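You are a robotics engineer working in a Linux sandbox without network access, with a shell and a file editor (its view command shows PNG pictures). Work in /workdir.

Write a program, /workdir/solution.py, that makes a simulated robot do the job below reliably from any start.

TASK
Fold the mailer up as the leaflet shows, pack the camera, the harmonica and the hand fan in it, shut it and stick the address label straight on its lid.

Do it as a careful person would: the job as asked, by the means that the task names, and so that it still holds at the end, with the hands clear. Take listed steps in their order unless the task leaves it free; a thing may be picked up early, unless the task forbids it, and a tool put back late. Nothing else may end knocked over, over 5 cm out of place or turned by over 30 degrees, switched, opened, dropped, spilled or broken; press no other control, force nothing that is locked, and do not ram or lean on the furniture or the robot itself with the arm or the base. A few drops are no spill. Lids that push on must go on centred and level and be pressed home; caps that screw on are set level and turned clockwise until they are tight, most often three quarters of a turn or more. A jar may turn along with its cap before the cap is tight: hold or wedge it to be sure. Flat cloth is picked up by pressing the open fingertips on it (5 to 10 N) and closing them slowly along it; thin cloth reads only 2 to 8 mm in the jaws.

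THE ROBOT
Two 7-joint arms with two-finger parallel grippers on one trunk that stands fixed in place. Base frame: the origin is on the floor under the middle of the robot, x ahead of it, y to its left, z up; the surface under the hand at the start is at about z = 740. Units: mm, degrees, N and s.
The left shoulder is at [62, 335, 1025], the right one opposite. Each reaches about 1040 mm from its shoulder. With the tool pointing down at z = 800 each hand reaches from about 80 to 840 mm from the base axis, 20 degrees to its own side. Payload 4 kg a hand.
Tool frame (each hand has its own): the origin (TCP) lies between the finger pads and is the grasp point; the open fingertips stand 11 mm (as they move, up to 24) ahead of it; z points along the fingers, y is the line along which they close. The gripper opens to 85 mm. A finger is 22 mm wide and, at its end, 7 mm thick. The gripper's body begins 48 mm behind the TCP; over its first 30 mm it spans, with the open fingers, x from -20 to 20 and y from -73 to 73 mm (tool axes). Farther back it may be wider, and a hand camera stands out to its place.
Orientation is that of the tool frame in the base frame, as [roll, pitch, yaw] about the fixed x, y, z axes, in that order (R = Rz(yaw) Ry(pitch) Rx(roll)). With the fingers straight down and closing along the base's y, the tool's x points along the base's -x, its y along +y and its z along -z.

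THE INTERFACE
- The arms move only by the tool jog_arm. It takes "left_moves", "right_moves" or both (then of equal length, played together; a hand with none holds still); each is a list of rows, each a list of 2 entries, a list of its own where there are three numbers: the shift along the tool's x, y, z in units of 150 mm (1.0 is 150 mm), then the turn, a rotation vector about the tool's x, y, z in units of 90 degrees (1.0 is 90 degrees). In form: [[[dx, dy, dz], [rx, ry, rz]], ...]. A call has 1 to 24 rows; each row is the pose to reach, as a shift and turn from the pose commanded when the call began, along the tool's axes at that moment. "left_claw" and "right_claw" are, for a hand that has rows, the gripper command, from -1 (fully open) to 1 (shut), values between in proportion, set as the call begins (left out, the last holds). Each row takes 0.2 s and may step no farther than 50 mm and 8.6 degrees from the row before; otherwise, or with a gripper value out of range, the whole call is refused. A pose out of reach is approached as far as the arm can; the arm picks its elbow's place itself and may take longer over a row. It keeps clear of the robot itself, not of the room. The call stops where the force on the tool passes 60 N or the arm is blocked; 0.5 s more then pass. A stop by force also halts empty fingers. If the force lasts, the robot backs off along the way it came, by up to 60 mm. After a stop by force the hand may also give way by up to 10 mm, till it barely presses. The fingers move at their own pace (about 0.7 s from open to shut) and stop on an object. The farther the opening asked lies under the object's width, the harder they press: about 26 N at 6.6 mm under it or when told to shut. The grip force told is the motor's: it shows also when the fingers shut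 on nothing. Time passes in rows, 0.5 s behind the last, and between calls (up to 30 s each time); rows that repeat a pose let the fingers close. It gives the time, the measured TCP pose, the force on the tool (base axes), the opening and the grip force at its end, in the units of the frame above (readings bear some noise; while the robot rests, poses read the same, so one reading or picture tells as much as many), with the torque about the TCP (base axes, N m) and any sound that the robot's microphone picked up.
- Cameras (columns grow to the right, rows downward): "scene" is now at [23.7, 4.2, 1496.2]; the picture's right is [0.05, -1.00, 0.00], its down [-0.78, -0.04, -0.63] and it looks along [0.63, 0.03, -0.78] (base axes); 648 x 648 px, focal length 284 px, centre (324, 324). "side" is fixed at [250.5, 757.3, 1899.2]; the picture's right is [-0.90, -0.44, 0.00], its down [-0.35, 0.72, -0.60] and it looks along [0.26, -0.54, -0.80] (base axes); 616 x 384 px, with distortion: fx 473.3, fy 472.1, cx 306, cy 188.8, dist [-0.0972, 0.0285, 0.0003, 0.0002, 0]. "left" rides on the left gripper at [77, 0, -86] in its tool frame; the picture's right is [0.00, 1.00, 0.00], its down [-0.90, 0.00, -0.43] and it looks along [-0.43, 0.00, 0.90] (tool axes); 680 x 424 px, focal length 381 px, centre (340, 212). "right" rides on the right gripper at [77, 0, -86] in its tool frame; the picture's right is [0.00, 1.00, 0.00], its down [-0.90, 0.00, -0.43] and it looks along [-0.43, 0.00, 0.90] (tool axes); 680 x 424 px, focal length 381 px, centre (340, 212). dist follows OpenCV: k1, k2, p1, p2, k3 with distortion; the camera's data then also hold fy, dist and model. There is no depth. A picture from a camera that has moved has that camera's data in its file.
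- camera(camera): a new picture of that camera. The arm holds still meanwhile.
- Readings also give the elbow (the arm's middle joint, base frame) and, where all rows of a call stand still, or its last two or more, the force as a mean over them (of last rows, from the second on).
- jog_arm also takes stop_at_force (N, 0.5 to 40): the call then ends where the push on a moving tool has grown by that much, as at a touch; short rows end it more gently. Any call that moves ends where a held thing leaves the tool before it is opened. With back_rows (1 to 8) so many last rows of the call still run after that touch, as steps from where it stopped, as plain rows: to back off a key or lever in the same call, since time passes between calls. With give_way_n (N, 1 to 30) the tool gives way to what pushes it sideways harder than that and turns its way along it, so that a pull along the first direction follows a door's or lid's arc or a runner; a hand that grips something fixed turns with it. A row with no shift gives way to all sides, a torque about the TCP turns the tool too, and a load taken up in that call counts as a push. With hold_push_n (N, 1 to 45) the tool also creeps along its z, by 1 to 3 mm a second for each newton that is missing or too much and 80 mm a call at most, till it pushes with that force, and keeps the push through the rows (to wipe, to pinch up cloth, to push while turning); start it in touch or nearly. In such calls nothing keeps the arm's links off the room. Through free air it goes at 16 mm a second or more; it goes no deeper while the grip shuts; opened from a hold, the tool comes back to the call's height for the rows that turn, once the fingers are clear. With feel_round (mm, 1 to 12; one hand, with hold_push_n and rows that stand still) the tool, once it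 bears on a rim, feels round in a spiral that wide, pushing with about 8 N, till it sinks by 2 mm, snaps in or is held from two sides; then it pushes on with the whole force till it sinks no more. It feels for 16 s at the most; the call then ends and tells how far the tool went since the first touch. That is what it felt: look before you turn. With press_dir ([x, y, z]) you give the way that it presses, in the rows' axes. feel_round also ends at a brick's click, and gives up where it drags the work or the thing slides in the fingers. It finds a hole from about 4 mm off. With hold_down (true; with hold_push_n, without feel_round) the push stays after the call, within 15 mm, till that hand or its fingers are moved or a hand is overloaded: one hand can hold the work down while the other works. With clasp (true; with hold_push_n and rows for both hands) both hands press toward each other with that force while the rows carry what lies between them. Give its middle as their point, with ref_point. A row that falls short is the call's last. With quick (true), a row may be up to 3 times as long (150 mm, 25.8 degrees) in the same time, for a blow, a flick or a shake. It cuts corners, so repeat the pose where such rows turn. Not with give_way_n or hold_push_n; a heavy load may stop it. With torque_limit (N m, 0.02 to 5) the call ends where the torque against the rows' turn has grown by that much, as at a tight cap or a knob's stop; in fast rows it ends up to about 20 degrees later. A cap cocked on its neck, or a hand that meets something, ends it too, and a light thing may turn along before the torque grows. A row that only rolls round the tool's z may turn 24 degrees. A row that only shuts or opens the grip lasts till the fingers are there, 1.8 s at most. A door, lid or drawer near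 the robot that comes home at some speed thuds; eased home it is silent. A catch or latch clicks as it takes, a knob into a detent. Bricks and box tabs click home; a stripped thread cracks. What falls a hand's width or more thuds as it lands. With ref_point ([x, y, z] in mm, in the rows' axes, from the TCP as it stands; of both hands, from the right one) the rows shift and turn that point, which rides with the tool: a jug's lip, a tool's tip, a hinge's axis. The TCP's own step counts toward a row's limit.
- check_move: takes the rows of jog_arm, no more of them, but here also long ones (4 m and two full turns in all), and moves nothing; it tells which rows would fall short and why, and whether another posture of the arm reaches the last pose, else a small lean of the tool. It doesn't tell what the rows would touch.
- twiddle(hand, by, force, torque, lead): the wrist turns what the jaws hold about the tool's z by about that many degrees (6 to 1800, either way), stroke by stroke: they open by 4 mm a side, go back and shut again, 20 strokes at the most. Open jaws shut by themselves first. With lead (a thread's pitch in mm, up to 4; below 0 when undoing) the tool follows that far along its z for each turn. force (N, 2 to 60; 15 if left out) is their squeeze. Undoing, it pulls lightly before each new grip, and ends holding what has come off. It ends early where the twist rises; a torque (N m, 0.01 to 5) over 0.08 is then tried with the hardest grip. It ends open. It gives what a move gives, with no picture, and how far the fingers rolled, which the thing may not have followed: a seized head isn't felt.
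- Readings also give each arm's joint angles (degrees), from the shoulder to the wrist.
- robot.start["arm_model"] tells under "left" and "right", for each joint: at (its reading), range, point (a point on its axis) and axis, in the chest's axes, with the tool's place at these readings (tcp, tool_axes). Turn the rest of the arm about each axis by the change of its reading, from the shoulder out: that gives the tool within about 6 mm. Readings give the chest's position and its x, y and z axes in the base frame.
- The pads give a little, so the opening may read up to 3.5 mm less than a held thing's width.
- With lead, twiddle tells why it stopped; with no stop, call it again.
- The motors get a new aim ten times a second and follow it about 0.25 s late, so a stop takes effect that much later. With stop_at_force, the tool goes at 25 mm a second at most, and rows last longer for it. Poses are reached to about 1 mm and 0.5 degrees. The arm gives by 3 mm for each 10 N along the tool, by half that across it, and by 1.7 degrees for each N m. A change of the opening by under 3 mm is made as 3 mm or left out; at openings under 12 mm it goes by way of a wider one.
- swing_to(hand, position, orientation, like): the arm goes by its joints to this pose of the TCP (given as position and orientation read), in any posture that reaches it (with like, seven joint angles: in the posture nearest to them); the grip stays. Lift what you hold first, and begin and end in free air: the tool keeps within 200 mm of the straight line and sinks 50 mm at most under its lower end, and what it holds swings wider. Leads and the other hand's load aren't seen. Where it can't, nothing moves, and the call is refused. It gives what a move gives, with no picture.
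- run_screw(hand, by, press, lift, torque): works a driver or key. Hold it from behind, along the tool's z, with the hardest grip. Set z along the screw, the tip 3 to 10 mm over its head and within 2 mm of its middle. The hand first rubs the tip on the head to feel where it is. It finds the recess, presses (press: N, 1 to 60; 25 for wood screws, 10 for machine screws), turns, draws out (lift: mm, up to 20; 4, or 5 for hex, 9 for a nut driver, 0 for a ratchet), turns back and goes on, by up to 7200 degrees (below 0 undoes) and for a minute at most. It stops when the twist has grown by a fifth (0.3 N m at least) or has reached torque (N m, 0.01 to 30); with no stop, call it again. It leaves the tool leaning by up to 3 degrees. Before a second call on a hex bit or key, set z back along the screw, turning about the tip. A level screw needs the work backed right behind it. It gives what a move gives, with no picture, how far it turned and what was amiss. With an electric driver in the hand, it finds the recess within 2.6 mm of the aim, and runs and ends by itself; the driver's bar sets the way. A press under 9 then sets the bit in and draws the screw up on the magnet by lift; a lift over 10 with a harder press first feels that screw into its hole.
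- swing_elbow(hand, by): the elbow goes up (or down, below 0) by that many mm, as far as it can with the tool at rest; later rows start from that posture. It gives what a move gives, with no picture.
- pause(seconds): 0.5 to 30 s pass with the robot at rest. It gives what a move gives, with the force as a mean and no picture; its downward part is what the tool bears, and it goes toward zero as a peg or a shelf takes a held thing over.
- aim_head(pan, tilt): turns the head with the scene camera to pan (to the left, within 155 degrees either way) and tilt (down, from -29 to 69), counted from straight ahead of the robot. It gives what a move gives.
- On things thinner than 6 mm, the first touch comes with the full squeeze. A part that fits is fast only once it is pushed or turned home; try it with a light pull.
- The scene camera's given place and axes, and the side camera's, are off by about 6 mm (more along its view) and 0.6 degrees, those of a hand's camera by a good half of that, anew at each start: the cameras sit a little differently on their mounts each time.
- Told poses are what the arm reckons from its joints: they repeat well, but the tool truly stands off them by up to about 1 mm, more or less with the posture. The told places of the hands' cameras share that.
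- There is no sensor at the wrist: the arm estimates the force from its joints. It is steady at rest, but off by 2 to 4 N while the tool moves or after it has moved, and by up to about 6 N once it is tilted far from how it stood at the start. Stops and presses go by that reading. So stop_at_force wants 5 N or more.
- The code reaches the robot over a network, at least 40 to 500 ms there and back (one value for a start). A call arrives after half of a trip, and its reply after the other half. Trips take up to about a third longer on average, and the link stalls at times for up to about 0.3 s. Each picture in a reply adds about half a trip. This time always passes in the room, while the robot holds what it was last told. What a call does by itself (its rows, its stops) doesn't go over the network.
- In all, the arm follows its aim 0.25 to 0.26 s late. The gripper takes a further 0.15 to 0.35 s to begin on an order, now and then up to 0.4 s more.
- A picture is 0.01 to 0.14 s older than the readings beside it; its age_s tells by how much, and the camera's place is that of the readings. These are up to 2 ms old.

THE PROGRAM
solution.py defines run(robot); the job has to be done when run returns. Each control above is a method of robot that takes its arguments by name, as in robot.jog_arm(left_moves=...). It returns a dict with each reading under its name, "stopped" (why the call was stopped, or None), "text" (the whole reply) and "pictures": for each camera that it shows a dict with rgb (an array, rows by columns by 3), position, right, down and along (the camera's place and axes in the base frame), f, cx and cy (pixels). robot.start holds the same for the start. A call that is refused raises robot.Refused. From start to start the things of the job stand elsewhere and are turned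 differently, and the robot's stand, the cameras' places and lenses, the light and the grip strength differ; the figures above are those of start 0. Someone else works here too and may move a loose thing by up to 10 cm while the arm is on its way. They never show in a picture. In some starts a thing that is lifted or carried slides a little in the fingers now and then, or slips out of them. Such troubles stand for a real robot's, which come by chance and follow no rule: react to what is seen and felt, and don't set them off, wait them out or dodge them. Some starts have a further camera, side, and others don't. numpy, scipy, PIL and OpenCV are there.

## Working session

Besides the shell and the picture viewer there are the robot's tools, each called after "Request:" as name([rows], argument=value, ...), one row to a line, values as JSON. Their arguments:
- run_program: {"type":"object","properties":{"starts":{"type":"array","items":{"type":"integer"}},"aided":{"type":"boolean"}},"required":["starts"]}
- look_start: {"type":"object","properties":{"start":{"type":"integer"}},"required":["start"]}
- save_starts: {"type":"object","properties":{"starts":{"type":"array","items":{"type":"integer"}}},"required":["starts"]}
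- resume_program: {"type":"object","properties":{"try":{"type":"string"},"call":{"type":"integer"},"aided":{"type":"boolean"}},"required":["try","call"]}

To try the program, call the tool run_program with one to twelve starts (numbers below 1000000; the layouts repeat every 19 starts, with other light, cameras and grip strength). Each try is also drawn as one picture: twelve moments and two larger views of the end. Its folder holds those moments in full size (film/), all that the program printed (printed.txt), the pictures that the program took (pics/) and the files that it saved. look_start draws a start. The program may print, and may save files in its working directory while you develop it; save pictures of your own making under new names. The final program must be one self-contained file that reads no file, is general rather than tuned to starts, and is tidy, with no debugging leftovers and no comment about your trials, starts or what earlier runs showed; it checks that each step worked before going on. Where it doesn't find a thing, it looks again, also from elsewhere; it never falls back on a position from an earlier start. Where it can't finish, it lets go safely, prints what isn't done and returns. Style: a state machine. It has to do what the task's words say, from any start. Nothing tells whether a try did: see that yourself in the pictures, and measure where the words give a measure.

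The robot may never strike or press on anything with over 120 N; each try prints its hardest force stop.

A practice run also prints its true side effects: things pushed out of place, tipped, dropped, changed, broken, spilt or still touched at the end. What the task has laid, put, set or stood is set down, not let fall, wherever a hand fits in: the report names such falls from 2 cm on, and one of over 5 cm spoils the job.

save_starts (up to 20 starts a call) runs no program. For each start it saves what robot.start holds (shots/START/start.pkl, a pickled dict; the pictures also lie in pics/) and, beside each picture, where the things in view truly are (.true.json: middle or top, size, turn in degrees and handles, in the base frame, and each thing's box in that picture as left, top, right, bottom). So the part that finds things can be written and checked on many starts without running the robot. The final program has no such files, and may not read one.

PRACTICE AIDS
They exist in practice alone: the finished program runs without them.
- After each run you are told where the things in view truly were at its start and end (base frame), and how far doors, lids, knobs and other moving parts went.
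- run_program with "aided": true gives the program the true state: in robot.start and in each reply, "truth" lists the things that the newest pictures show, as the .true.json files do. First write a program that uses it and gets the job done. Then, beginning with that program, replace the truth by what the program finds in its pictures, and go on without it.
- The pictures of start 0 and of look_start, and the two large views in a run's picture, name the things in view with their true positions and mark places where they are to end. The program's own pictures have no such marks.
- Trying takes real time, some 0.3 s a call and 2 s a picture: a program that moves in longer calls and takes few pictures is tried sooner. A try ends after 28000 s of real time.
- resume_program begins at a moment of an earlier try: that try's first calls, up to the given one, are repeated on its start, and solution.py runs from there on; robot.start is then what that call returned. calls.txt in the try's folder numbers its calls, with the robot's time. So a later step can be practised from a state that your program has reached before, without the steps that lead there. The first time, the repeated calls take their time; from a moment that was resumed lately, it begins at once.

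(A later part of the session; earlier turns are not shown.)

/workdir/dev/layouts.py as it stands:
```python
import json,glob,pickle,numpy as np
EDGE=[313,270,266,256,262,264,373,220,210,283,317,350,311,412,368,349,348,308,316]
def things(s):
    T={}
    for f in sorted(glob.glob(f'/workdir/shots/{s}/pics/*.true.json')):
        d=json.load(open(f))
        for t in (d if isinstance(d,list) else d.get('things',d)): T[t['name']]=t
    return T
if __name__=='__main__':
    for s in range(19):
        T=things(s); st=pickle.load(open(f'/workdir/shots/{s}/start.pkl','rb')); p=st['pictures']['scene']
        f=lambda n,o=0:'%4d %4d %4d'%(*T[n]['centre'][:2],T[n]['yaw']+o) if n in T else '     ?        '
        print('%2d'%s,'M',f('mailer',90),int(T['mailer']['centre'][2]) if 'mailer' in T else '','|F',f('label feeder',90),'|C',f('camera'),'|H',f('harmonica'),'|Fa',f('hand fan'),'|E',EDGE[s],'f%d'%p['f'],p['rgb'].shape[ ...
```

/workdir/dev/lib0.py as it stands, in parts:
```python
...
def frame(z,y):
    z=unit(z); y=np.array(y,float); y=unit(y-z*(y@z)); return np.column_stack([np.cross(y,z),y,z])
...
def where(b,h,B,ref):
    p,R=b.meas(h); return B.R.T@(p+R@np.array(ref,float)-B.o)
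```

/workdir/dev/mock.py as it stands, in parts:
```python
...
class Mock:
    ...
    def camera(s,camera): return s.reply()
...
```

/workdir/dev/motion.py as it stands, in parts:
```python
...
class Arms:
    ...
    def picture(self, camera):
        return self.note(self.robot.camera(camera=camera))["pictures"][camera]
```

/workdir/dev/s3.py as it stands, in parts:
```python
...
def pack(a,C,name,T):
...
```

View /workdir/v/a.png

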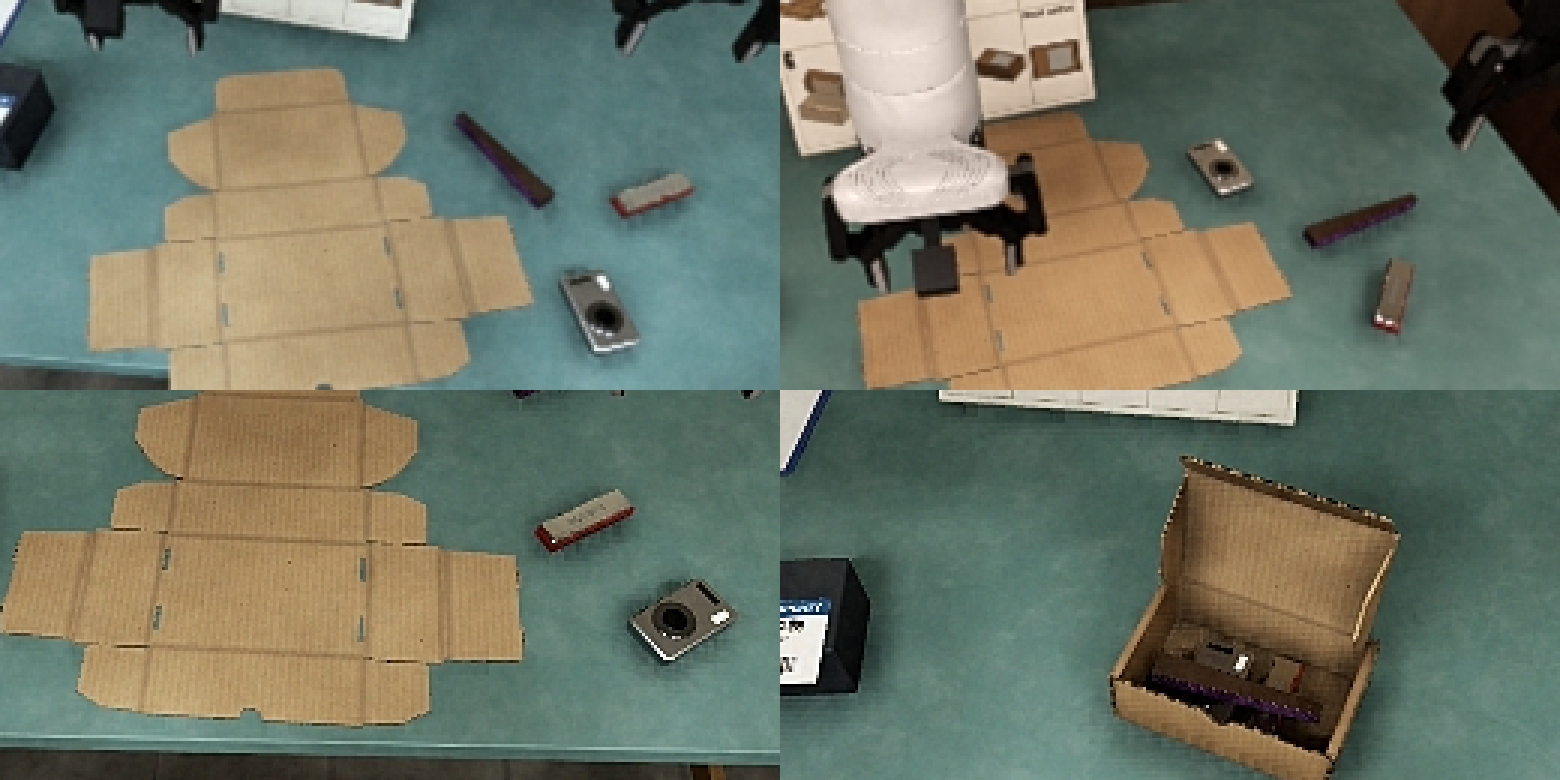

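```bash
cd /workdir; mkdir -p src; cat > src/a_base.py <<'P'
"""Folds a mailer, packs three things in it, shuts it and labels it. Units are mm, degrees, N and s."""
import math
import re
from collections import Counter

import cv2
import numpy as np
from scipy.spatial.transform import Rotation

TABLE = 740.0
LEFT, RIGHT = 1, -1
HAND = {LEFT: "left", RIGHT: "right"}
DOWN = np.diag([-1.0, 1.0, -1.0])
UP = np.array([0.0, 0.0, 1.0])


class Trouble(Exception):
    """A step did not work out."""


# ---------------------------------------------------------------------------------------------------- geometry

def sin(degrees):
    return math.sin(math.radians(degrees))


def cos(degrees):
    return math.cos(math.radians(degrees))


def azimuth(vector):
    return math.degrees(math.atan2(vector[1], vector[0]))


def wrap(degrees, period=360.0):
    return (degrees + period / 2) % period - period / 2


def turn(vector):
    """Rotation matrix of a rotation vector."""
    return cv2.Rodrigues(np.radians(np.array(vector, float)))[0]


def spin_between(axes, other):
    return Rotation.from_matrix(axes.T @ other).as_rotvec(degrees=True)


def attitude(yaw, lean=0.0, toward=0.0):
    """Fingers down and turned by yaw, then the wrist leant toward an azimuth."""
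    return turn([-lean * sin(toward), lean * cos(toward), 0]) @ turn([0, 0, yaw]) @ DOWN


def split_attitude(axes, side):
    """Yaw, within the range of that arm's wrist, and the lean as a rotation vector."""
    back = -axes[:, 2]
    across = math.hypot(back[0], back[1])
    tilt = np.array([-back[1], back[0], 0]) * math.degrees(math.atan2(across, back[2])) / max(across, 1e-9)
    yaw = azimuth((turn(-tilt) @ axes @ DOWN)[:, 0])
    return side * ((side * yaw + 45) % 360 - 45), tilt


def tip_reach(opening):
    """How far the fingertips stand ahead of the TCP."""
    return math.sqrt(57.5 ** 2 - (opening / 2 - 5.7) ** 2) - 33


def backed(pose, distance):
    """A tool pose drawn back along its fingers."""
    return pose[0] - distance * pose[1][:, 2], pose[1]


def raised(pose, height):
    return pose[0] + height * UP, pose[1]


def cuboid(length, width, low, high):
    return np.array([(a * length / 2, b * width / 2, z) for a in (-1, 1) for b in (-1, 1) for z in (low, high)])


TIP = (0.0, 0.0, tip_reach(0))


class Frame:
    """Axes on the table: u ahead, v to the left (to the right when mirrored), z up."""

    def __init__(self, x, y, yaw, side=LEFT):
        self.origin = np.array([x, y, TABLE])
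        self.yaw = yaw
        self.side = side
        self.axes = turn([0, 0, yaw])

    @classmethod
    def of(cls, thing, side=LEFT):
        return cls(thing["x"], thing["y"], thing["yaw"], side)

    def mirrored(self, side):
        return Frame(self.origin[0], self.origin[1], self.yaw, side)

    def way(self, vectors):
        return (np.asarray(vectors, float) * [1, self.side, 1]) @ self.axes.T

    def place(self, points):
        return self.origin + self.way(points)

    def local(self, points):
        return (np.asarray(points) - self.origin) @ self.axes * [1, self.side, 1]

    def pose(self, point, yaw=0.0, lean=0.0, toward=0.0, ref=TIP):
        """The tool pose that puts the tool's point ref on the given point."""
        axes = self.axes @ attitude(self.side * yaw, lean, self.side * toward)
        return self.place(point) - axes @ [ref[0], self.side * ref[1], ref[2]], axes

    def pinch(self, tip, to_wrist, to_camera):
        """The tool pose with the shut fingertips at a point, given the ways to the wrist and to the camera."""
        z, x = -self.way(to_wrist), self.way(to_camera)
        return self.place(tip) - TIP[2] * z, np.column_stack([x, np.cross(z, x), z])

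    def touch(self, spot, yaw, lean=0.0, toward=0.0, gap=0.0):
        """The tool pose in which the shut fingertips touch a face, given as a point and its normal."""
        point, normal = spot
        across = np.abs(normal @ attitude(yaw, lean, toward))[:2] @ [11.0, 7.3]
        return self.pose(point + normal * (across + gap), yaw, lean, toward)

    def swung(self, pose, point, vector):
        """A tool pose turned about a point, by a rotation vector in these axes."""
        spin, pivot = turn(self.side * self.way(vector)), self.place(point)
        return pivot + spin @ (pose[0] - pivot), spin @ pose[1]


ROOM = Frame(0, 0, 0)


# ---------------------------------------------------------------------------------------------------- the things
# The mailer's frame lies in the middle of its base, with u toward the lid. Paired panels are given for the left side.

CARD = 3.0
# Each panel's parent, the sheet axis (0 is u, 1 is v) that crosses its crease, and the crease's place on that axis.
CREASES = {
    "front": ("base", 0, -64.0), "back": ("base", 0, 64.0), "lid": ("back", 0, 133.0), "flap": ("lid", 0, 257.3),
    "front_ear": ("front", 1, 100.0), "back_ear": ("back", 1, 100.0), "wing": ("lid", 1, 92.4),
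    "outer": ("base", 1, 103.2), "top": ("outer", 1, 172.3), "inner": ("top", 1, 179.2),
}
OUTLINES = {
    "base": [(-64, 103.2), (64, 103.2)],
    "front": [(-131.5, 100), (-64, 100)],
    "back": [(64, 100), (133, 100)],
    "lid": [(133, 92.4), (257.3, 92.4)],
    "flap": [(257.3, 87.5), (300, 87.5), (310, 84.8), (317.3, 77.5), (320, 67.5)],
    "front_ear": [(-67, 100), (-131, 100), (-128.5, 136), (-115, 160.3), (-67, 160.3)],
    "back_ear": [(67, 100), (131, 100), (128.5, 136), (115, 160.3), (67, 160.3)],
    "wing": [(135, 92.4), (137, 101), (149, 122), (160, 133), (188.5, 152.4), (230, 152.4), (251, 92.4)],
    "outer": [(-65.5, 103.2), (65.5, 103.2), (65.5, 172.3), (-65.5, 172.3)],
    "top": [(-65.5, 172.3), (65.5, 172.3), (65.5, 179.2), (-65.5, 179.2)],
    "inner": [(-58.4, 179.2), (58.4, 179.2), (58.4, 246.5), (-58.4, 246.5)],
}
PAIRED = [panel for panel, crease in CREASES.items() if crease[1] == 1]
# A crease's angle is kept under its panel's name, or under (name, side) where the panel is paired.
FOLDS = [panel for panel in CREASES if panel not in PAIRED] + [(panel, side) for panel in PAIRED for side in HAND]

# Length, width and height of each thing to pack.
ITEMS = {"camera": (92, 54, 20), "harmonica": (102, 28, 19), "hand fan": (160, 26, 17)}
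LABEL = (90, 100)
FEEDER_TOP = 75.0
LID_TOP = 72.0


def folded(panel, points, angles):
    """Where points of the flat sheet get to when the creases are bent by these angles."""
    points = np.array(points, float)
    while panel != "base":
        parent, axis, place = CREASES[panel]
        bend = angles.get(panel, 0.0) * np.sign(place)
        pivot = np.eye(3)[axis] * place + UP * CARD / 2
        points = (points - pivot) @ turn([bend, 0, 0] if axis else [0, -bend, 0]).T + pivot
        panel = parent
    return points


def outside(panel, u, v, **angles):
    """A point on a panel's outer face, and the normal there."""
    point, behind = folded(panel, [(u, v, 0.0), (u, v, 1.0)], angles)
    return point, point - behind


def mailer_shape(mailer):
    """The corners of each panel, in the base frame."""
    parts = []
    for panel, outline in OUTLINES.items():
        across = (1,) if panel in PAIRED else (1, -1)
        corners = [(u, sign * v, z) for u, v in outline for sign in across for z in (0, CARD)]
        for side in HAND if panel in PAIRED else [LEFT]:
            angles = {name: mailer[(name, side) if name in PAIRED else name] for name in CREASES}
            parts.append(Frame.of(mailer, side).place(folded(panel, corners, angles)))
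    return parts


def block_shape(length, width, low, high):
    return lambda thing: [Frame.of(thing).place(cuboid(length, width, low, high))]


P
cat > src/b_arms.py <<'P'
# ---------------------------------------------------------------------------------------------------- moving

class Arms:
    """Moves the two hands, named by their side, through poses (position, axes) in the base frame."""

    def __init__(self, robot):
        self.robot = robot
        self.reading = robot.start
        self.aim = {side: self.pose(side) for side in HAND}
        self.heard = ""

    def read(self, side, what):
        return np.array(self.reading[f"{HAND[side]}_{what}"], float)

    def pose(self, side):
        axes = Rotation.from_euler("xyz", self.read(side, "orientation"), degrees=True).as_matrix()
        return self.read(side, "position"), axes

    def force(self, side):
        return self.read(side, "contact_force")

    def opening(self, side):
        return float(self.read(side, "grip_width"))

    def call(self, control, **arguments):
        try:
            reply = getattr(self.robot, control)(**arguments)
        except self.robot.Refused as refusal:
            self.aim = {side: self.pose(side) for side in HAND}
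            raise Trouble(f"{control} was refused: {refusal}") from refusal
        self.reading = {**self.reading, **reply}
        self.heard += " ".join(re.findall(r"heard:.*", reply["text"]))
        return reply

    def steps(self, side, way, step, swing):
        poses = []
        start, axes = self.aim[side]
        for goal, goal_axes in way:
            spin = spin_between(axes, goal_axes)
            count = max(1, math.ceil(max(np.linalg.norm(goal - start) / step, np.linalg.norm(spin) / swing) - 1e-6))
            poses += [(start + (goal - start) * i / count, axes @ turn(spin * i / count)) for i in range(1, count + 1)]
            start, axes = goal, goal_axes
        return poses

    def rows(self, side, poses):
        start, axes = self.aim[side]
        return [[((p - start) @ axes / 150).tolist(), (spin_between(axes, r) / 90).tolist()] for p, r in poses]

    def move(self, ways, grips=None, step=45.0, swing=8.4, carrying=False, **options):
        """Plays each hand's poses, together, and tells whether a touch that was asked for ended them early."""
        grips = dict(grips or {})
        ways = {side: ways.get(side) or [self.aim[side]] for side in {*ways, *grips}}
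        setbacks = 0
        while ways:
            if setbacks > 3:
                raise Trouble("a hand could not reach its pose")
            paths = {side: self.steps(side, way, step, swing) for side, way in ways.items()}
            length = min(24, max(map(len, paths.values())))
            order = {HAND[side] + "_moves": self.rows(side, (path + path[-1:] * length)[:length])
                     for side, path in paths.items()}
            order.update({HAND[side] + "_claw": max(-1.0, 1 - width / 42.5) for side, width in grips.items()})
            grips = {}
            stopped = self.call("jog_arm", **order, **options)["stopped"]
            if stopped:
                self.aim = {side: self.pose(side) for side in HAND}
                if "left the tool" in stopped and not carrying:
                    row = int(re.search(r"row (\d+)", stopped + " row 1").group(1))
                    ways = {side: path[row - 1:] or path[-1:] for side, path in paths.items()}
                    setbacks += 1
                    continue
                if "stop_at_force" in options and "left the tool" not in stopped:
                    return True
                raise Trouble(stopped)
            self.aim.update({side: path[:length][-1] for side, path in paths.items()})
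            short = [side for side in paths if self.fell_short(side)]
            self.aim.update({side: self.pose(side) for side in short})
            setbacks += bool(short)
            ways = {side: path[length:] or path[-1:] for side, path in paths.items() if path[length:] or side in short}
        return False

    def fell_short(self, side):
        (position, axes), (aim, aim_axes) = self.pose(side), self.aim[side]
        load = np.linalg.norm(self.force(side))
        twist = np.linalg.norm(spin_between(axes, aim_axes))
        return np.linalg.norm(position - aim) > 5 + 0.8 * load or twist > 3 + 0.15 * load

    def go(self, side, *poses, grip=None, **options):
        return self.move({side: list(poses)}, {} if grip is None else {side: grip}, **options)

    def grip(self, side, width):
        self.go(side, grip=width)
        return self.opening(side)

    def back_off(self, side, distance, **options):
        self.go(side, backed(self.aim[side], distance), **options)

    def lift(self, side, height, **options):
        self.go(side, raised(self.aim[side], height), **options)

    def route(self, side, goal, height):
        """Up to a height over the table, across while turning, and down to the goal."""
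        start, axes = self.aim[side]
        a, b = (np.array([p[0], p[1], max(p[2], TABLE + height)]) for p in (start, goal[0]))
        (yaw_a, tilt_a), (yaw_b, tilt_b) = split_attitude(axes, side), split_attitude(goal[1], side)
        spin = math.hypot(yaw_b - yaw_a, np.linalg.norm(tilt_b - tilt_a))
        count = max(1, math.ceil(max(np.linalg.norm(b - a) / 44, spin / 8)))
        way = [(a + (b - a) * k, turn(tilt_a + (tilt_b - tilt_a) * k) @ attitude(yaw_a + (yaw_b - yaw_a) * k))
               for k in np.linspace(0, 1, count + 1)]
        return way + [goal]

    def travel(self, goals, height, grips=None, **options):
        self.move({side: self.route(side, goal, height) for side, goal in goals.items()}, grips, **options)

    def wait(self, seconds):
        self.call("pause", seconds=seconds)


P
cat > src/c_eyes.py <<'P'
# ---------------------------------------------------------------------------------------------------- seeing

CAMERAS = ("scene", "left", "right")
# The map of the table that pictures are laid on: the size of a cell, the first cell's place, and cells along x and y.
CELL, MAP_CORNER, MAP_SIZE = 4.0, np.array([100.0, -760.0]), (250, 380)


def ramp(values, low, high):
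    return np.clip((values - low) / (high - low), 0, 1).astype(np.float32)


def sample(layer, pixels):
    """A layer's values at an array of pixels; nothing (NaN) outside of it."""
    pixels = pixels.astype(np.float32)
    return cv2.remap(layer, pixels[..., 0], pixels[..., 1], cv2.INTER_LINEAR, borderValue=math.nan)


def cover(shape, parts):
    """The mask that convex parts cover, each given by its corners in pixels."""
    mask = np.zeros(shape, np.float32)
    for corners in parts:
        cv2.fillConvexPoly(mask, cv2.convexHull(np.rint(np.clip(corners, -9e3, 9e3) * 16).astype(np.int32)), 1, shift=4)
    return mask


def map_cells(points):
    """The places of points on the map, as column and row."""
    return ((points[..., :2] - MAP_CORNER) / CELL)[..., ::-1]


def map_points(height):
    rows, columns = np.indices(MAP_SIZE)
    return np.dstack([MAP_CORNER[0] + CELL * rows, MAP_CORNER[1] + CELL * columns, np.full(MAP_SIZE, TABLE + height)])


def best_match(evidence, shape, yaws, rim):
    """The score and place of a shape that covers the most evidence on the map, with the least of it round about."""
    best = (-math.inf, None)
    half = int((np.linalg.norm(np.vstack(shape({"x": 0, "y": 0, "yaw": 0}))[:, :2], axis=1).max() + rim) / CELL) + 2
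    padded = cv2.copyMakeBorder(np.nan_to_num(evidence), *[half] * 4, cv2.BORDER_CONSTANT, value=0)
    for yaw in yaws:
        inner = cover((2 * half + 1,) * 2, [part[:, 1::-1] / CELL + half for part in shape({"x": 0, "y": 0, "yaw": yaw})])
        ring = cv2.dilate(inner, cv2.getStructuringElement(cv2.MORPH_ELLIPSE, (2 * int(rim / CELL) + 1,) * 2)) - inner
        scores = cv2.matchTemplate(padded, inner / inner.sum() - ring / ring.sum(), cv2.TM_CCORR) / 2
        _, score, _, (column, row) = cv2.minMaxLoc(scores)
        if score > best[0]:
            best = score, {"x": MAP_CORNER[0] + CELL * row, "y": MAP_CORNER[1] + CELL * column, "yaw": float(yaw)}
    return best


class View:
    """A picture, sorted by colour into layers from 0 to 1."""

    def __init__(self, camera, picture):
        self.camera = camera
        self.position = np.array(picture["position"], float)
        self.axes = np.column_stack([picture[name] for name in ("right", "down", "along")])
        self.focal, self.centre = picture["f"], np.array([picture["cx"], picture["cy"]]) - 0.5
        rgb = cv2.GaussianBlur(np.asarray(picture["rgb"], np.float32), (0, 0), 0.7) + 4
        green, blue = np.log(rgb[..., 1] / rgb[..., 0]), np.log(rgb[..., 2] / rgb[..., 1])
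        teal = (green > 0.14) & (np.abs(blue) < 0.22)
        tint = (np.median(green[teal]), np.median(blue[teal])) if teal.mean() > 0.02 else (0.27, -0.06)
        green, blue = green - tint[0], blue - tint[1]
        self.size = green.shape
        self.table = ramp(green, -0.27, -0.03) * ramp(blue, 0.35, 0.2)
        self.card = ramp(green, -0.28, -0.38) * ramp(blue, -0.08, -0.18)
        self.white = ramp(green, -0.08, -0.2) * ramp(blue, -0.2, -0.08) * ramp(rgb.min(axis=2), 70, 130)
        # For each kind of thing, a layer that falls across its rim and one that confirms it just within.
        self.rims = {"card": (ramp(green, 0, -0.44), self.card),
                     "item": (1 - self.table, 1 - self.table),
                     "label": (self.white, self.white)}

    def project(self, points, mounts):
        error = np.array([mounts[self.camera, k] for k in range(6)])
        seen = ((points - self.position) @ self.axes - error[:3]) @ turn(error[3:])
        return self.centre + self.focal * seen[..., :2] / np.maximum(seen[..., 2:], 1.0)

    def rim_points(self, parts):
        """Points along the outline of convex parts in pixels: weights on the parts' corners, and outward normals."""
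        pixels, weights, normals, start = np.vstack(parts), [], [], 0
        for corners in parts:
            hull = start + cv2.convexHull(corners.astype(np.float32), returnPoints=False)[:, 0]
            start += len(corners)
            for a, b in zip(hull, np.roll(hull, -1)):
                along = pixels[b] - pixels[a]
                count = min(60, int(np.linalg.norm(along) / 4))
                for share in (np.arange(count) + 0.5) / max(count, 1):
                    weights.append(np.zeros(len(pixels)))
                    weights[-1][[a, b]] = 1 - share, share
                    normals.append(np.array([along[1], -along[0]]) / np.linalg.norm(along))
        weights, normals = np.reshape(weights, (-1, len(pixels))), np.reshape(normals, (-1, 2))
        if not len(weights):
            return weights, normals
        beyond = (weights @ pixels)[:, None] + normals[:, None] * [[2.0], [4.5]]
        free = sample(cover(self.size, parts), beyond).max(axis=1) < 0.5
        return weights[free], normals[free]

    def rim_gaps(self, kind, points, normals, reach):
        """How many pixels outside of each point a rim of that kind is seen; NaN where there is none."""
        offsets = np.arange(-int(reach) - 4, int(reach) + 5.0)
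        falling, within = (sample(layer, points[:, None] + normals[:, None] * offsets[:, None]) for layer in self.rims[kind])
        falling, within = (np.lib.stride_tricks.sliding_window_view(p, 9, axis=1) for p in (falling, within))
        high, low = falling[..., 1:3].mean(axis=2), falling[..., 6:8].mean(axis=2)
        usable = (high - low > 0.55) & (low < 0.25) & (within[..., :3].max(axis=2) > 0.6)
        merit = np.where(usable, falling[..., 3] - falling[..., 5] - 0.4 * np.abs(offsets[4:-4]) / reach, -9)
        pick = np.arange(len(points)), merit.argmax(axis=1)
        shares = np.clip((falling[pick][:, 2:7] - low[pick][:, None]) / np.maximum(high - low, 0.1)[pick][:, None], 0, 1)
        return np.where(usable[pick], offsets[4:-4][pick[1]] + shares.sum(axis=1) - 2.5, math.nan)


class Eyes:
    """Takes pictures and fits shapes to them. A thing is a dict of the values that its shape depends on."""

    def __init__(self, arms):
        self.arms = arms
        self.mounts = {(camera, k): 0.0 for camera in CAMERAS for k in range(6)}

    def view(self, camera):
        return View(camera, self.arms.call("camera", camera=camera)["pictures"][camera])

    def silhouette(self, view, parts):
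        return cover(view.size, [view.project(part, self.mounts) for part in parts])

    def on_map(self, view, layer, height):
        return sample(layer, view.project(map_points(height), self.mounts))

    def fit(self, views, kind, shape, thing, spreads, reaches=(14, 9, 6, 4, 3, 3)):
        """Adjusts the values named in spreads till the shape's outline lies on the rims in the views.

        Gives the thing and the share of its outline that was found. The cameras' mounts may be among the values."""
        values, names = {**self.mounts, **thing}, list(spreads)
        first = np.array([values[name] for name in names], float)
        prior = np.diag([spreads[name] ** -2.0 for name in names])
        now, found = first.copy(), 0.0
        for reach in reaches:
            values.update(zip(names, now))
            parts = shape(values)
            trials = [{**values, name: values[name] + 0.05} for name in names]
            moved = [np.vstack(parts if name in self.mounts else shape(trial)) for name, trial in zip(names, trials)]
            matrix, vector, hits = prior.copy(), prior @ (first - now), [0.0]
            for view in views:
                projected = [view.project(part, values) for part in parts]
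                weights, normals = view.rim_points(projected)
                if not len(weights):
                    continue
                pixels = np.vstack(projected)
                scale = view.focal / np.linalg.norm(np.vstack(parts).mean(axis=0) - view.position)
                gaps = view.rim_gaps(kind, weights @ pixels, normals, reach * scale + 1)
                seen, noise = np.isfinite(gaps), math.hypot(0.5, scale)
                slopes = np.array([(weights @ (view.project(corners, trial) - pixels) * normals).sum(axis=1) / 0.05
                                   for corners, trial in zip(moved, trials)])[:, seen]
                trust = 1 / (1 + (gaps[seen] / (noise * reach / 3)) ** 2) / noise ** 2
                matrix += slopes * trust @ slopes.T
                vector += slopes * trust @ gaps[seen]
                hits += list(np.abs(gaps) < 2 * noise)
            now += np.linalg.solve(matrix, vector)
            found = float(np.mean(hits))
        values.update(zip(names, now))
        self.mounts = {name: values[name] for name in self.mounts}
        return {name: values[name] for name in thing}, found

    def find_blank(self, view):
        """The flat mailer, or None."""
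        flat = dict.fromkeys(FOLDS, 0.0)
        evidence = self.on_map(view, 2 * view.card - 1, 0)
        score, place = best_match(evidence, lambda thing: mailer_shape({**flat, **thing}), range(-180, 180, 4), 24)
        if score < 0.5:
            return None
        return self.fit([view], "card", mailer_shape, {**flat, **place}, {"x": 10, "y": 10, "yaw": 4})[0]

    def calibrate(self, views, mailer):
        """Finds how the cameras sit on their mounts, from views of the flat mailer, and gives its true place."""
        spreads = {name: 4.0 if name[1] < 3 else 0.4 for name in self.mounts}
        spreads.update({name: 1.7 * spread for name, spread in spreads.items() if name[0] == "scene"})
        spreads.update(x=30, y=30, yaw=5)
        return self.fit(views, "card", mailer_shape, mailer, spreads, (30, 24, 18, 12, 8, 5, 4, 3, 3))

    def follow(self, views, mailer, worked):
        """The mailer's place and angles now. The creases that were worked are searched over their whole range."""
        evidence = [view.card - view.table for view in views]
        areas = [(np.linalg.norm(Frame.of(mailer).origin - view.position) / view.focal) ** 2 for view in views]

        def merit(trial):
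            parts = mailer_shape(trial)
            seen = sum(area * (layer * self.silhouette(view, parts)).sum()
                       for view, layer, area in zip(views, evidence, areas))
            return seen / len(views) - 4 * sum(abs(trial[name] - mailer[name]) for name in worked)

        best = mailer
        for size in (16, 8, 4):
            for name in worked:
                angles = [best[name], *range(-60 if name in ("lid", "flap") else 0, 125, 8)]
                best = max(({**best, name: angle} for angle in angles), key=merit)
            for _ in range(8):
                steps = [("x", size), ("y", size), ("yaw", size / 2)]
                trials = [best] + [{**best, name: best[name] + sign * step} for name, step in steps for sign in (-1, 1)]
                best = max(trials, key=merit)
                if best is trials[0]:
                    break
        spreads = {"x": 10, "y": 10, "yaw": 5, **{name: 3 if name in worked else 0.7 for name in FOLDS}}
        return self.fit(views, "card", mailer_shape, best, spreads)


P
cat > dev/t_blank.py <<'P'
import sys,pickle,time
sys.path.insert(0,'/workdir/dev')
from layouts import *
for f in ('a_base','b_arms','c_eyes'): exec(open(f'/workdir/src/{f}.py').read())
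for s in range(19):
    st=pickle.load(open(f'/workdir/shots/{s}/start.pkl','rb')); T=things(s)['mailer']
    e=Eyes(None); t=time.time(); v=View('scene',st['pictures']['scene']); m=e.find_blank(v)
    m,q=e.fit([v],'card',mailer_shape,m,{'x':10,'y':10,'yaw':4})
    print(s,'%.1f %.1f %.1f'%(m['x']-T['centre'][0],m['y']-T['centre'][1],m['yaw']-T['yaw']-90),'%.2f %.1fs'%(q,time.time()-t),end=' | ')
P
python3 dev/t_blank.py
```

```text
0 2.4 6.8 0.7 0.71 0.6s | 1 3.4 1.4 -0.4 0.60 0.6s | 2 -1.1 -2.4 0.4 0.74 0.6s | 3 -13.2 3.7 -0.4 0.95 0.6s | 4 -6.8 0.1 0.2 0.78 0.6s | 5 3.4 -8.5 -0.0 0.72 0.6s | 6 9.8 -5.6 -0.2 0.62 0.6s | 7 4.6 -4.2 -0.3 0.92 0.6s | 8 -8.4 -14.9 0.8 0.96 0.6s | 9 19.6 -18.4 0.3 0.67 0.6s | 10 1.9 6.8 0.6 0.91 0.6s | 11 -12.0 5.1 0.1 0.81 0.6s | 12 -5.8 -5.2 -0.9 0.75 0.5s | 13 4.4 -3.5 -0.5 0.63 0.6s | 14 8.1 -0.2 -0.2 0.61 0.6s | 15 -17.0 8.5 -0.5 0.76 0.6s | 16 -16.4 -2.6 -0.6 0.93 0.6s | 17 -8.7 -7.6 0.1 0.97 0.6s | 18 1.3 -8.7 0.3 0.98 0.6s | 
```

```bash
cd /workdir; cat > dev/hooks.py <<'P'

# ---- development hooks
import json,pickle
MOCK='MOCK' in globals()
LOG=None if MOCK else open('log.jsonl','w')
SH={'mailer ':'','left ':'L','right ':'R','front ':'f','back ':'b','inner wall':'in','outer wall':'out','wall top':'top','lid wing':'wing','tuck flap':'tuck'}
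KEY={'mailer front wall':'front','mailer back wall':'back','mailer lid':'lid','mailer tuck flap':'flap'}
for _s,_n in HAND.items():
    for _k,_v in {'front ear':'front_ear','back ear':'back_ear','lid wing':'wing','outer wall':'outer','wall top':'top','inner wall':'inner'}.items(): KEY[f'mailer {_n} {_k}']=(_v,_s)
TRUE={}; CALLS=[0]
_call=Arms.call
def _logged(self,control,**k):
    r=_call(self,control,**k); CALLS[0]+=1
    if control!='camera': TRUE.clear()
    TRUE.update({t['name']:t for t in r.get('truth',[])})
    if LOG:
        LOG.write(json.dumps({'n':CALLS[0],'control':control,'camera':k.get('camera'),**{a:b for a,b in r.items() if a not in('pictures','arm_model','text')},'heard':re.findall(r"heard:.*",r['text']),'short':re.findall(r".*short by.*",r['text']),
            'pos':r['pictures'][k['camera']]['position'] if control=='camera' else None},default=lambda o:o.tolist())+'\n'); LOG.flush()
    return r
Arms.call=_logged
def short(k): return k if isinstance(k,str) else 'RL'[k[1]>0]+k[0].replace('_ear','E').replace('front','f').replace('back','b')
def compare(m):
    o=[]
    if 'mailer' in TRUE:
        t=TRUE['mailer']; o.append('err %.0f %.0f %.0f'%(m['x']-t['centre'][0],m['y']-t['centre'][1],wrap(m['yaw']-t['yaw']-90)))
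    for k in FOLDS:
        t=[TRUE[n]['now'] for n in KEY if KEY[n]==k and n in TRUE]
        if t and abs(t[0]-m[k])>3: o.append('%s=%.0f(%.0f)'%(short(k),m[k],t[0]))
        elif abs(m[k])>4 and abs(m[k]-90)>4: o.append('%s=%.0f'%(short(k),m[k]))
    return '[%.0f %.0f %.1f] '%(m['x'],m['y'],m['yaw'])+' '.join(o)
P
cat > dev/r.py <<'P'
HOME_JOINTS = [5.0, 30.0, -30.0, 75.0, 15.0, 80.0, 145.0]
def run(robot):
    a=Arms(robot); e=Eyes(a)
    for side in (RIGHT,LEFT):
        wide=ROOM.mirrored(side).pose((440,470,300),0)
        if a.read(side,'joint angles')[6]<0:
            a.call('swing_to',hand=HAND[side],position=wide[0].tolist(),orientation=[180,0,180],like=HOME_JOINTS); a.aim[side]=a.pose(side)
        else: a.travel({side:wide},300)
    views=[e.view('scene')]; m=e.find_blank(views[0])
    x,y,_=Frame.of(m).place((60,0,0))
    for point,yaw,toward in (((-60,200,320),0,90),((60,200,320),170,130)):
        a.travel({s:Frame(min(x,560),y,0,s).pose(point,yaw,35,toward) for s in HAND},300,{s:0 for s in HAND})
        views+=[e.view(HAND[s]) for s in HAND]
    m,q=e.calibrate(views,m); print(compare(m),q,np.round(list(e.mounts.values()),1))
P
cat > dev/b.sh <<'P'
cd /workdir && cat src/a_base.py src/b_arms.py src/c_eyes.py dev/hooks.py dev/r.py > solution.py
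P
sh dev/b.sh; python3 -c "import ast;ast.parse(open('solution.py').read())"
```

```text
(no output)
```

Request:
run_program(starts=[4,9,13], aided=true)

```text
start 4: the program ran to its end; ended at 30 s after 9 calls; force stops 0; side effects: none; picture: runs/060_start4/film.png
truly, at the start (base frame, mm): mailer middle [546.0, -128.0, 741.0], turned -42.0 degrees; camera middle [398.0, -498.0, 750.0], turned -142.0 degrees; mailer inside top [548.0, -125.0, 743.0], turned -42.0 degrees; harmonica middle [504.0, -377.0, 749.0], turned -69.0 degrees; hand fan middle [638.0, -416.0, 748.0], turned 122.0 degrees; address label middle [385.0, 234.0, 815.0], turned -102.0 degrees; mailer left inner wall middle [386.0, 14.0, 741.0], turned to 0.0 degrees (shut 90.0, open 0.0); mailer left wall top middle [414.0, -11.0, 741.0], turned to 0.0 degrees (shut 90.0, open 0.0); mailer left outer wall middle [443.0, -36.0, 741.0], turned to 0.0 degrees (shut 90.0, open 0.0); mailer left front ear middle [385.0, -115.0, 741.0], turned to -0.0 degrees (shut 90.0, open 0.0); mailer left back ear middle [514.0, 31.0, 741.0], turned to 0.0 degrees (shut 90.0, open 0.0); label feeder middle [422.0, 226.0, 777.0], turned -102.0 degrees; mailer left lid wing middle [588.0, 97.0, 741.0], turned to 0.0 degrees (shut 90.0, open 0.0); mailer right front ear middle [577.0, -286.0, 741.0], turned to -0.0 degrees (shut 90.0, open 0.0); mailer front wall middle [480.0, -201.0, 741.0], turned to 0.0 degrees (shut 90.0, open 0.0); mailer back wall middle [611.0, -54.0, 741.0], turned to -0.0 degrees (shut 90.0, open 0.0)
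truly, at the end (base frame, mm): mailer middle [546.0, -128.0, 741.0], turned -42.0 degrees; camera middle [398.0, -498.0, 750.0], turned -142.0 degrees; mailer inside top [548.0, -125.0, 743.0], turned -42.0 degrees; harmonica middle [504.0, -377.0, 749.0], turned -69.0 degrees; hand fan middle [638.0, -416.0, 748.0], turned 122.0 degrees; address label middle [385.0, 234.0, 815.0], turned -102.0 degrees; mailer right front ear middle [577.0, -286.0, 741.0], turned to -0.0 degrees (shut 90.0, open 0.0); mailer left lid wing middle [588.0, 97.0, 741.0], turned to 0.0 degrees (shut 90.0, open 0.0); mailer right wall top middle [677.0, -244.0, 741.0], turned to 0.0 degrees (shut 90.0, open 0.0); mailer right outer wall middle [649.0, -219.0, 741.0], turned to 0.0 degrees (shut 90.0, open 0.0); mailer right inner wall middle [705.0, -269.0, 741.0], turned to 0.0 degrees (shut 90.0, open 0.0); mailer lid middle [676.0, 19.0, 741.0], turned to -0.0 degrees (shut 90.0, open 0.0); mailer tuck flap middle [738.0, 88.0, 741.0], turned to -0.0 degrees (shut 90.0, open 0.0); mailer left back ear middle [514.0, 31.0, 741.0], turned to 0.0 degrees (shut 90.0, open 0.0); label feeder middle [422.0, 226.0, 777.0], turned -102.0 degrees; mailer front wall middle [480.0, -201.0, 741.0], turned to 0.0 degrees (shut 90.0, open 0.0)
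truly, parts that move: mailer left inner wall turns from 90 (shut) to 0 (open) degrees: 0 at the start, 0 to 0 on the way, 0 at the end; mailer left wall top turns from 90 (shut) to 0 (open) degrees: 0 at the start, 0 to 0 on the way, 0 at the end; mailer left outer wall turns from 90 (shut) to 0 (open) degrees: 0 at the start, 0 to 0 on the way, 0 at the end; mailer left front ear turns from 90 (shut) to 0 (open) degrees: -0 at the start, -0 to -0 on the way, -0 at the end; mailer left back ear turns from 90 (shut) to 0 (open) degrees: 0 at the start, 0 to 0 on the way, 0 at the end; mailer left lid wing turns from 90 (shut) to 0 (open) degrees: 0 at the start, 0 to 0 on the way, 0 at the end; mailer right front ear turns from 90 (shut) to 0 (open) degrees: -0 at the start, -0 to -0 on the way, -0 at the end; mailer front wall turns from 90 (shut) to 0 (open) degrees: 0 at the start, 0 to 0 on the way, 0 at the end
[547 -128 48.2] err 1 0 0 0.7739837398373983 [-4.1 -0.5  9.1  0.3  0.2  0.   2.8  2.3 -0.6 -0.2 -0.2  0.   2.3 -3.4
  1.  -0.3 -0.2  0.2]

start 9: the program ran to its end; ended at 15 s after 9 calls; force stops 0; side effects: none; picture: runs/060_start9/film.png
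truly, at the start (base frame, mm): mailer middle [411.0, 51.0, 741.0], turned -120.0 degrees; camera middle [404.0, -245.0, 750.0], turned 15.0 degrees; mailer inside top [415.0, 49.0, 743.0], turned -120.0 degrees; harmonica middle [358.0, -389.0, 749.0], turned -28.0 degrees; hand fan middle [677.0, -355.0, 748.0], turned 20.0 degrees; address label middle [401.0, 359.0, 815.0], turned -80.0 degrees; mailer left back ear middle [560.0, 114.0, 741.0], turned to 0.0 degrees (shut 90.0, open 0.0); mailer left outer wall middle [480.0, 171.0, 741.0], turned to 0.0 degrees (shut 90.0, open 0.0); mailer left wall top middle [499.0, 204.0, 741.0], turned to 0.0 degrees (shut 90.0, open 0.0); mailer left inner wall middle [518.0, 236.0, 741.0], turned to 0.0 degrees (shut 90.0, open 0.0); mailer back wall middle [497.0, 2.0, 741.0], turned to -0.0 degrees (shut 90.0, open 0.0); mailer left lid wing middle [640.0, 55.0, 741.0], turned to 0.0 degrees (shut 90.0, open 0.0); mailer left front ear middle [391.0, 211.0, 741.0], turned to -0.0 degrees (shut 90.0, open 0.0); mailer lid middle [580.0, -47.0, 741.0], turned to -0.0 degrees (shut 90.0, open 0.0); mailer front wall middle [326.0, 100.0, 741.0], turned to 0.0 degrees (shut 90.0, open 0.0); mailer right lid wing middle [522.0, -149.0, 741.0], turned to 0.0 degrees (shut 90.0, open 0.0)
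truly, at the end (base frame, mm): mailer middle [411.0, 51.0, 741.0], turned -120.0 degrees; camera middle [404.0, -245.0, 750.0], turned 15.0 degrees; mailer inside top [415.0, 49.0, 743.0], turned -120.0 degrees; harmonica middle [358.0, -389.0, 749.0], turned -28.0 degrees; hand fan middle [677.0, -355.0, 748.0], turned 20.0 degrees; address label middle [401.0, 359.0, 815.0], turned -80.0 degrees; mailer left inner wall middle [518.0, 236.0, 741.0], turned to 0.0 degrees (shut 90.0, open 0.0); mailer left wall top middle [499.0, 204.0, 741.0], turned to 0.0 degrees (shut 90.0, open 0.0); mailer right lid wing middle [522.0, -149.0, 741.0], turned to 0.0 degrees (shut 90.0, open 0.0); mailer left outer wall middle [480.0, 171.0, 741.0], turned to 0.0 degrees (shut 90.0, open 0.0); label feeder middle [438.0, 366.0, 777.0], turned -80.0 degrees; mailer left back ear middle [560.0, 114.0, 741.0], turned to 0.0 degrees (shut 90.0, open 0.0); mailer left front ear middle [391.0, 211.0, 741.0], turned to -0.0 degrees (shut 90.0, open 0.0); mailer right back ear middle [431.0, -109.0, 741.0], turned to 0.0 degrees (shut 90.0, open 0.0); mailer lid middle [580.0, -47.0, 741.0], turned to -0.0 degrees (shut 90.0, open 0.0); mailer tuck flap middle [661.0, -93.0, 741.0], turned to -0.0 degrees (shut 90.0, open 0.0)
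truly, parts that move: mailer left back ear turns from 90 (shut) to 0 (open) degrees: 0 at the start, 0 to 0 on the way, 0 at the end; mailer left outer wall turns from 90 (shut) to 0 (open) degrees: 0 at the start, 0 to 0 on the way, 0 at the end; mailer left wall top turns from 90 (shut) to 0 (open) degrees: 0 at the start, 0 to 0 on the way, 0 at the end; mailer left inner wall turns from 90 (shut) to 0 (open) degrees: 0 at the start, 0 to 0 on the way, 0 at the end; mailer back wall turns from 90 (shut) to 0 (open) degrees: -0 at the start, -0 to -0 on the way, -0 at the end; mailer left lid wing turns from 90 (shut) to 0 (open) degrees: 0 at the start, 0 to 0 on the way, 0 at the end; mailer left front ear turns from 90 (shut) to 0 (open) degrees: -0 at the start, -0 to -0 on the way, -0 at the end; mailer lid turns from 90 (shut) to 0 (open) degrees: -0 at the start, -0 to -0 on the way, -0 at the end
[412 50 -29.6] err 1 -1 0 0.763000852514919 [-4.8  4.3 -2.1 -0.7 -0.8 -0.1 -2.4 -0.1  5.2  0.3  0.4 -0.6  5.6 -4.3
  3.9  0.1  0.5 -0.4]

start 13: the program ran to its end; ended at 15 s after 9 calls; force stops 0; side effects: none; picture: runs/060_start13/film.png
truly, at the start (base frame, mm): mailer middle [505.0, -29.0, 741.0], turned -90.0 degrees; camera middle [814.0, -415.0, 750.0], turned 115.0 degrees; mailer inside top [509.0, -29.0, 743.0], turned -90.0 degrees; harmonica middle [621.0, -341.0, 749.0], turned -19.0 degrees; hand fan middle [853.0, -231.0, 748.0], turned -142.0 degrees; address label middle [713.0, 365.0, 815.0], turned -94.0 degrees; mailer right inner wall middle [504.0, -242.0, 741.0], turned to 0.0 degrees (shut 90.0, open 0.0); mailer left outer wall middle [506.0, 109.0, 741.0], turned to 0.0 degrees (shut 90.0, open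 0.0); mailer right wall top middle [504.0, -205.0, 741.0], turned to 0.0 degrees (shut 90.0, open 0.0); mailer left wall top middle [506.0, 147.0, 741.0], turned to 0.0 degrees (shut 90.0, open 0.0); mailer left inner wall middle [507.0, 184.0, 741.0], turned to 0.0 degrees (shut 90.0, open 0.0); mailer left back ear middle [603.0, 99.0, 741.0], turned to 0.0 degrees (shut 90.0, open 0.0); mailer right outer wall middle [505.0, -167.0, 741.0], turned to 0.0 degrees (shut 90.0, open 0.0); mailer right front ear middle [407.0, -157.0, 741.0], turned to -0.0 degrees (shut 90.0, open 0.0); mailer left front ear middle [409.0, 100.0, 741.0], turned to -0.0 degrees (shut 90.0, open 0.0); mailer right back ear middle [602.0, -159.0, 741.0], turned to 0.0 degrees (shut 90.0, open 0.0)
truly, at the end (base frame, mm): mailer middle [505.0, -29.0, 741.0], turned -90.0 degrees; camera middle [814.0, -415.0, 750.0], turned 115.0 degrees; mailer inside top [509.0, -29.0, 743.0], turned -90.0 degrees; harmonica middle [621.0, -341.0, 749.0], turned -19.0 degrees; hand fan middle [853.0, -231.0, 748.0], turned -142.0 degrees; address label middle [713.0, 365.0, 815.0], turned -94.0 degrees; mailer left back ear middle [603.0, 99.0, 741.0], turned to 0.0 degrees (shut 90.0, open 0.0); mailer right back ear middle [602.0, -159.0, 741.0], turned to 0.0 degrees (shut 90.0, open 0.0); mailer left inner wall middle [507.0, 184.0, 741.0], turned to 0.0 degrees (shut 90.0, open 0.0); mailer right inner wall middle [504.0, -242.0, 741.0], turned to 0.0 degrees (shut 90.0, open 0.0); mailer left wall top middle [506.0, 147.0, 741.0], turned to 0.0 degrees (shut 90.0, open 0.0); mailer right wall top middle [504.0, -205.0, 741.0], turned to 0.0 degrees (shut 90.0, open 0.0); mailer left outer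 wall middle [506.0, 109.0, 741.0], turned to 0.0 degrees (shut 90.0, open 0.0); mailer left lid wing middle [702.0, 87.0, 741.0], turned to 0.0 degrees (shut 90.0, open 0.0); mailer right outer wall middle [505.0, -167.0, 741.0], turned to 0.0 degrees (shut 90.0, open 0.0); mailer right lid wing middle [701.0, -148.0, 741.0], turned to 0.0 degrees (shut 90.0, open 0.0)
truly, parts that move: mailer right inner wall turns from 90 (shut) to 0 (open) degrees: 0 at the start, 0 to 0 on the way, 0 at the end; mailer left outer wall turns from 90 (shut) to 0 (open) degrees: 0 at the start, 0 to 0 on the way, 0 at the end; mailer right wall top turns from 90 (shut) to 0 (open) degrees: 0 at the start, 0 to 0 on the way, 0 at the end; mailer left wall top turns from 90 (shut) to 0 (open) degrees: 0 at the start, 0 to 0 on the way, 0 at the end; mailer left inner wall turns from 90 (shut) to 0 (open) degrees: 0 at the start, 0 to 0 on the way, 0 at the end; mailer left back ear turns from 90 (shut) to 0 (open) degrees: 0 at the start, 0 to 0 on the way, 0 at the end; mailer right outer wall turns from 90 (shut) to 0 (open) degrees: 0 at the start, 0 to 0 on the way, 0 at the end; mailer right front ear turns from 90 (shut) to 0 (open) degrees: -0 at the start, -0 to -0 on the way, -0 at the end
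[507 -29 -0.1] err 2 -0 -0 0.6682389937106918 [-1.6 -1.5  9.1 -0.3 -0.2 -0.3 -2.2 -3.8  1.8  0.2 -0.  -0.3 -2.1  0.6
  9.2  0.2  0.6 -0.1]
```

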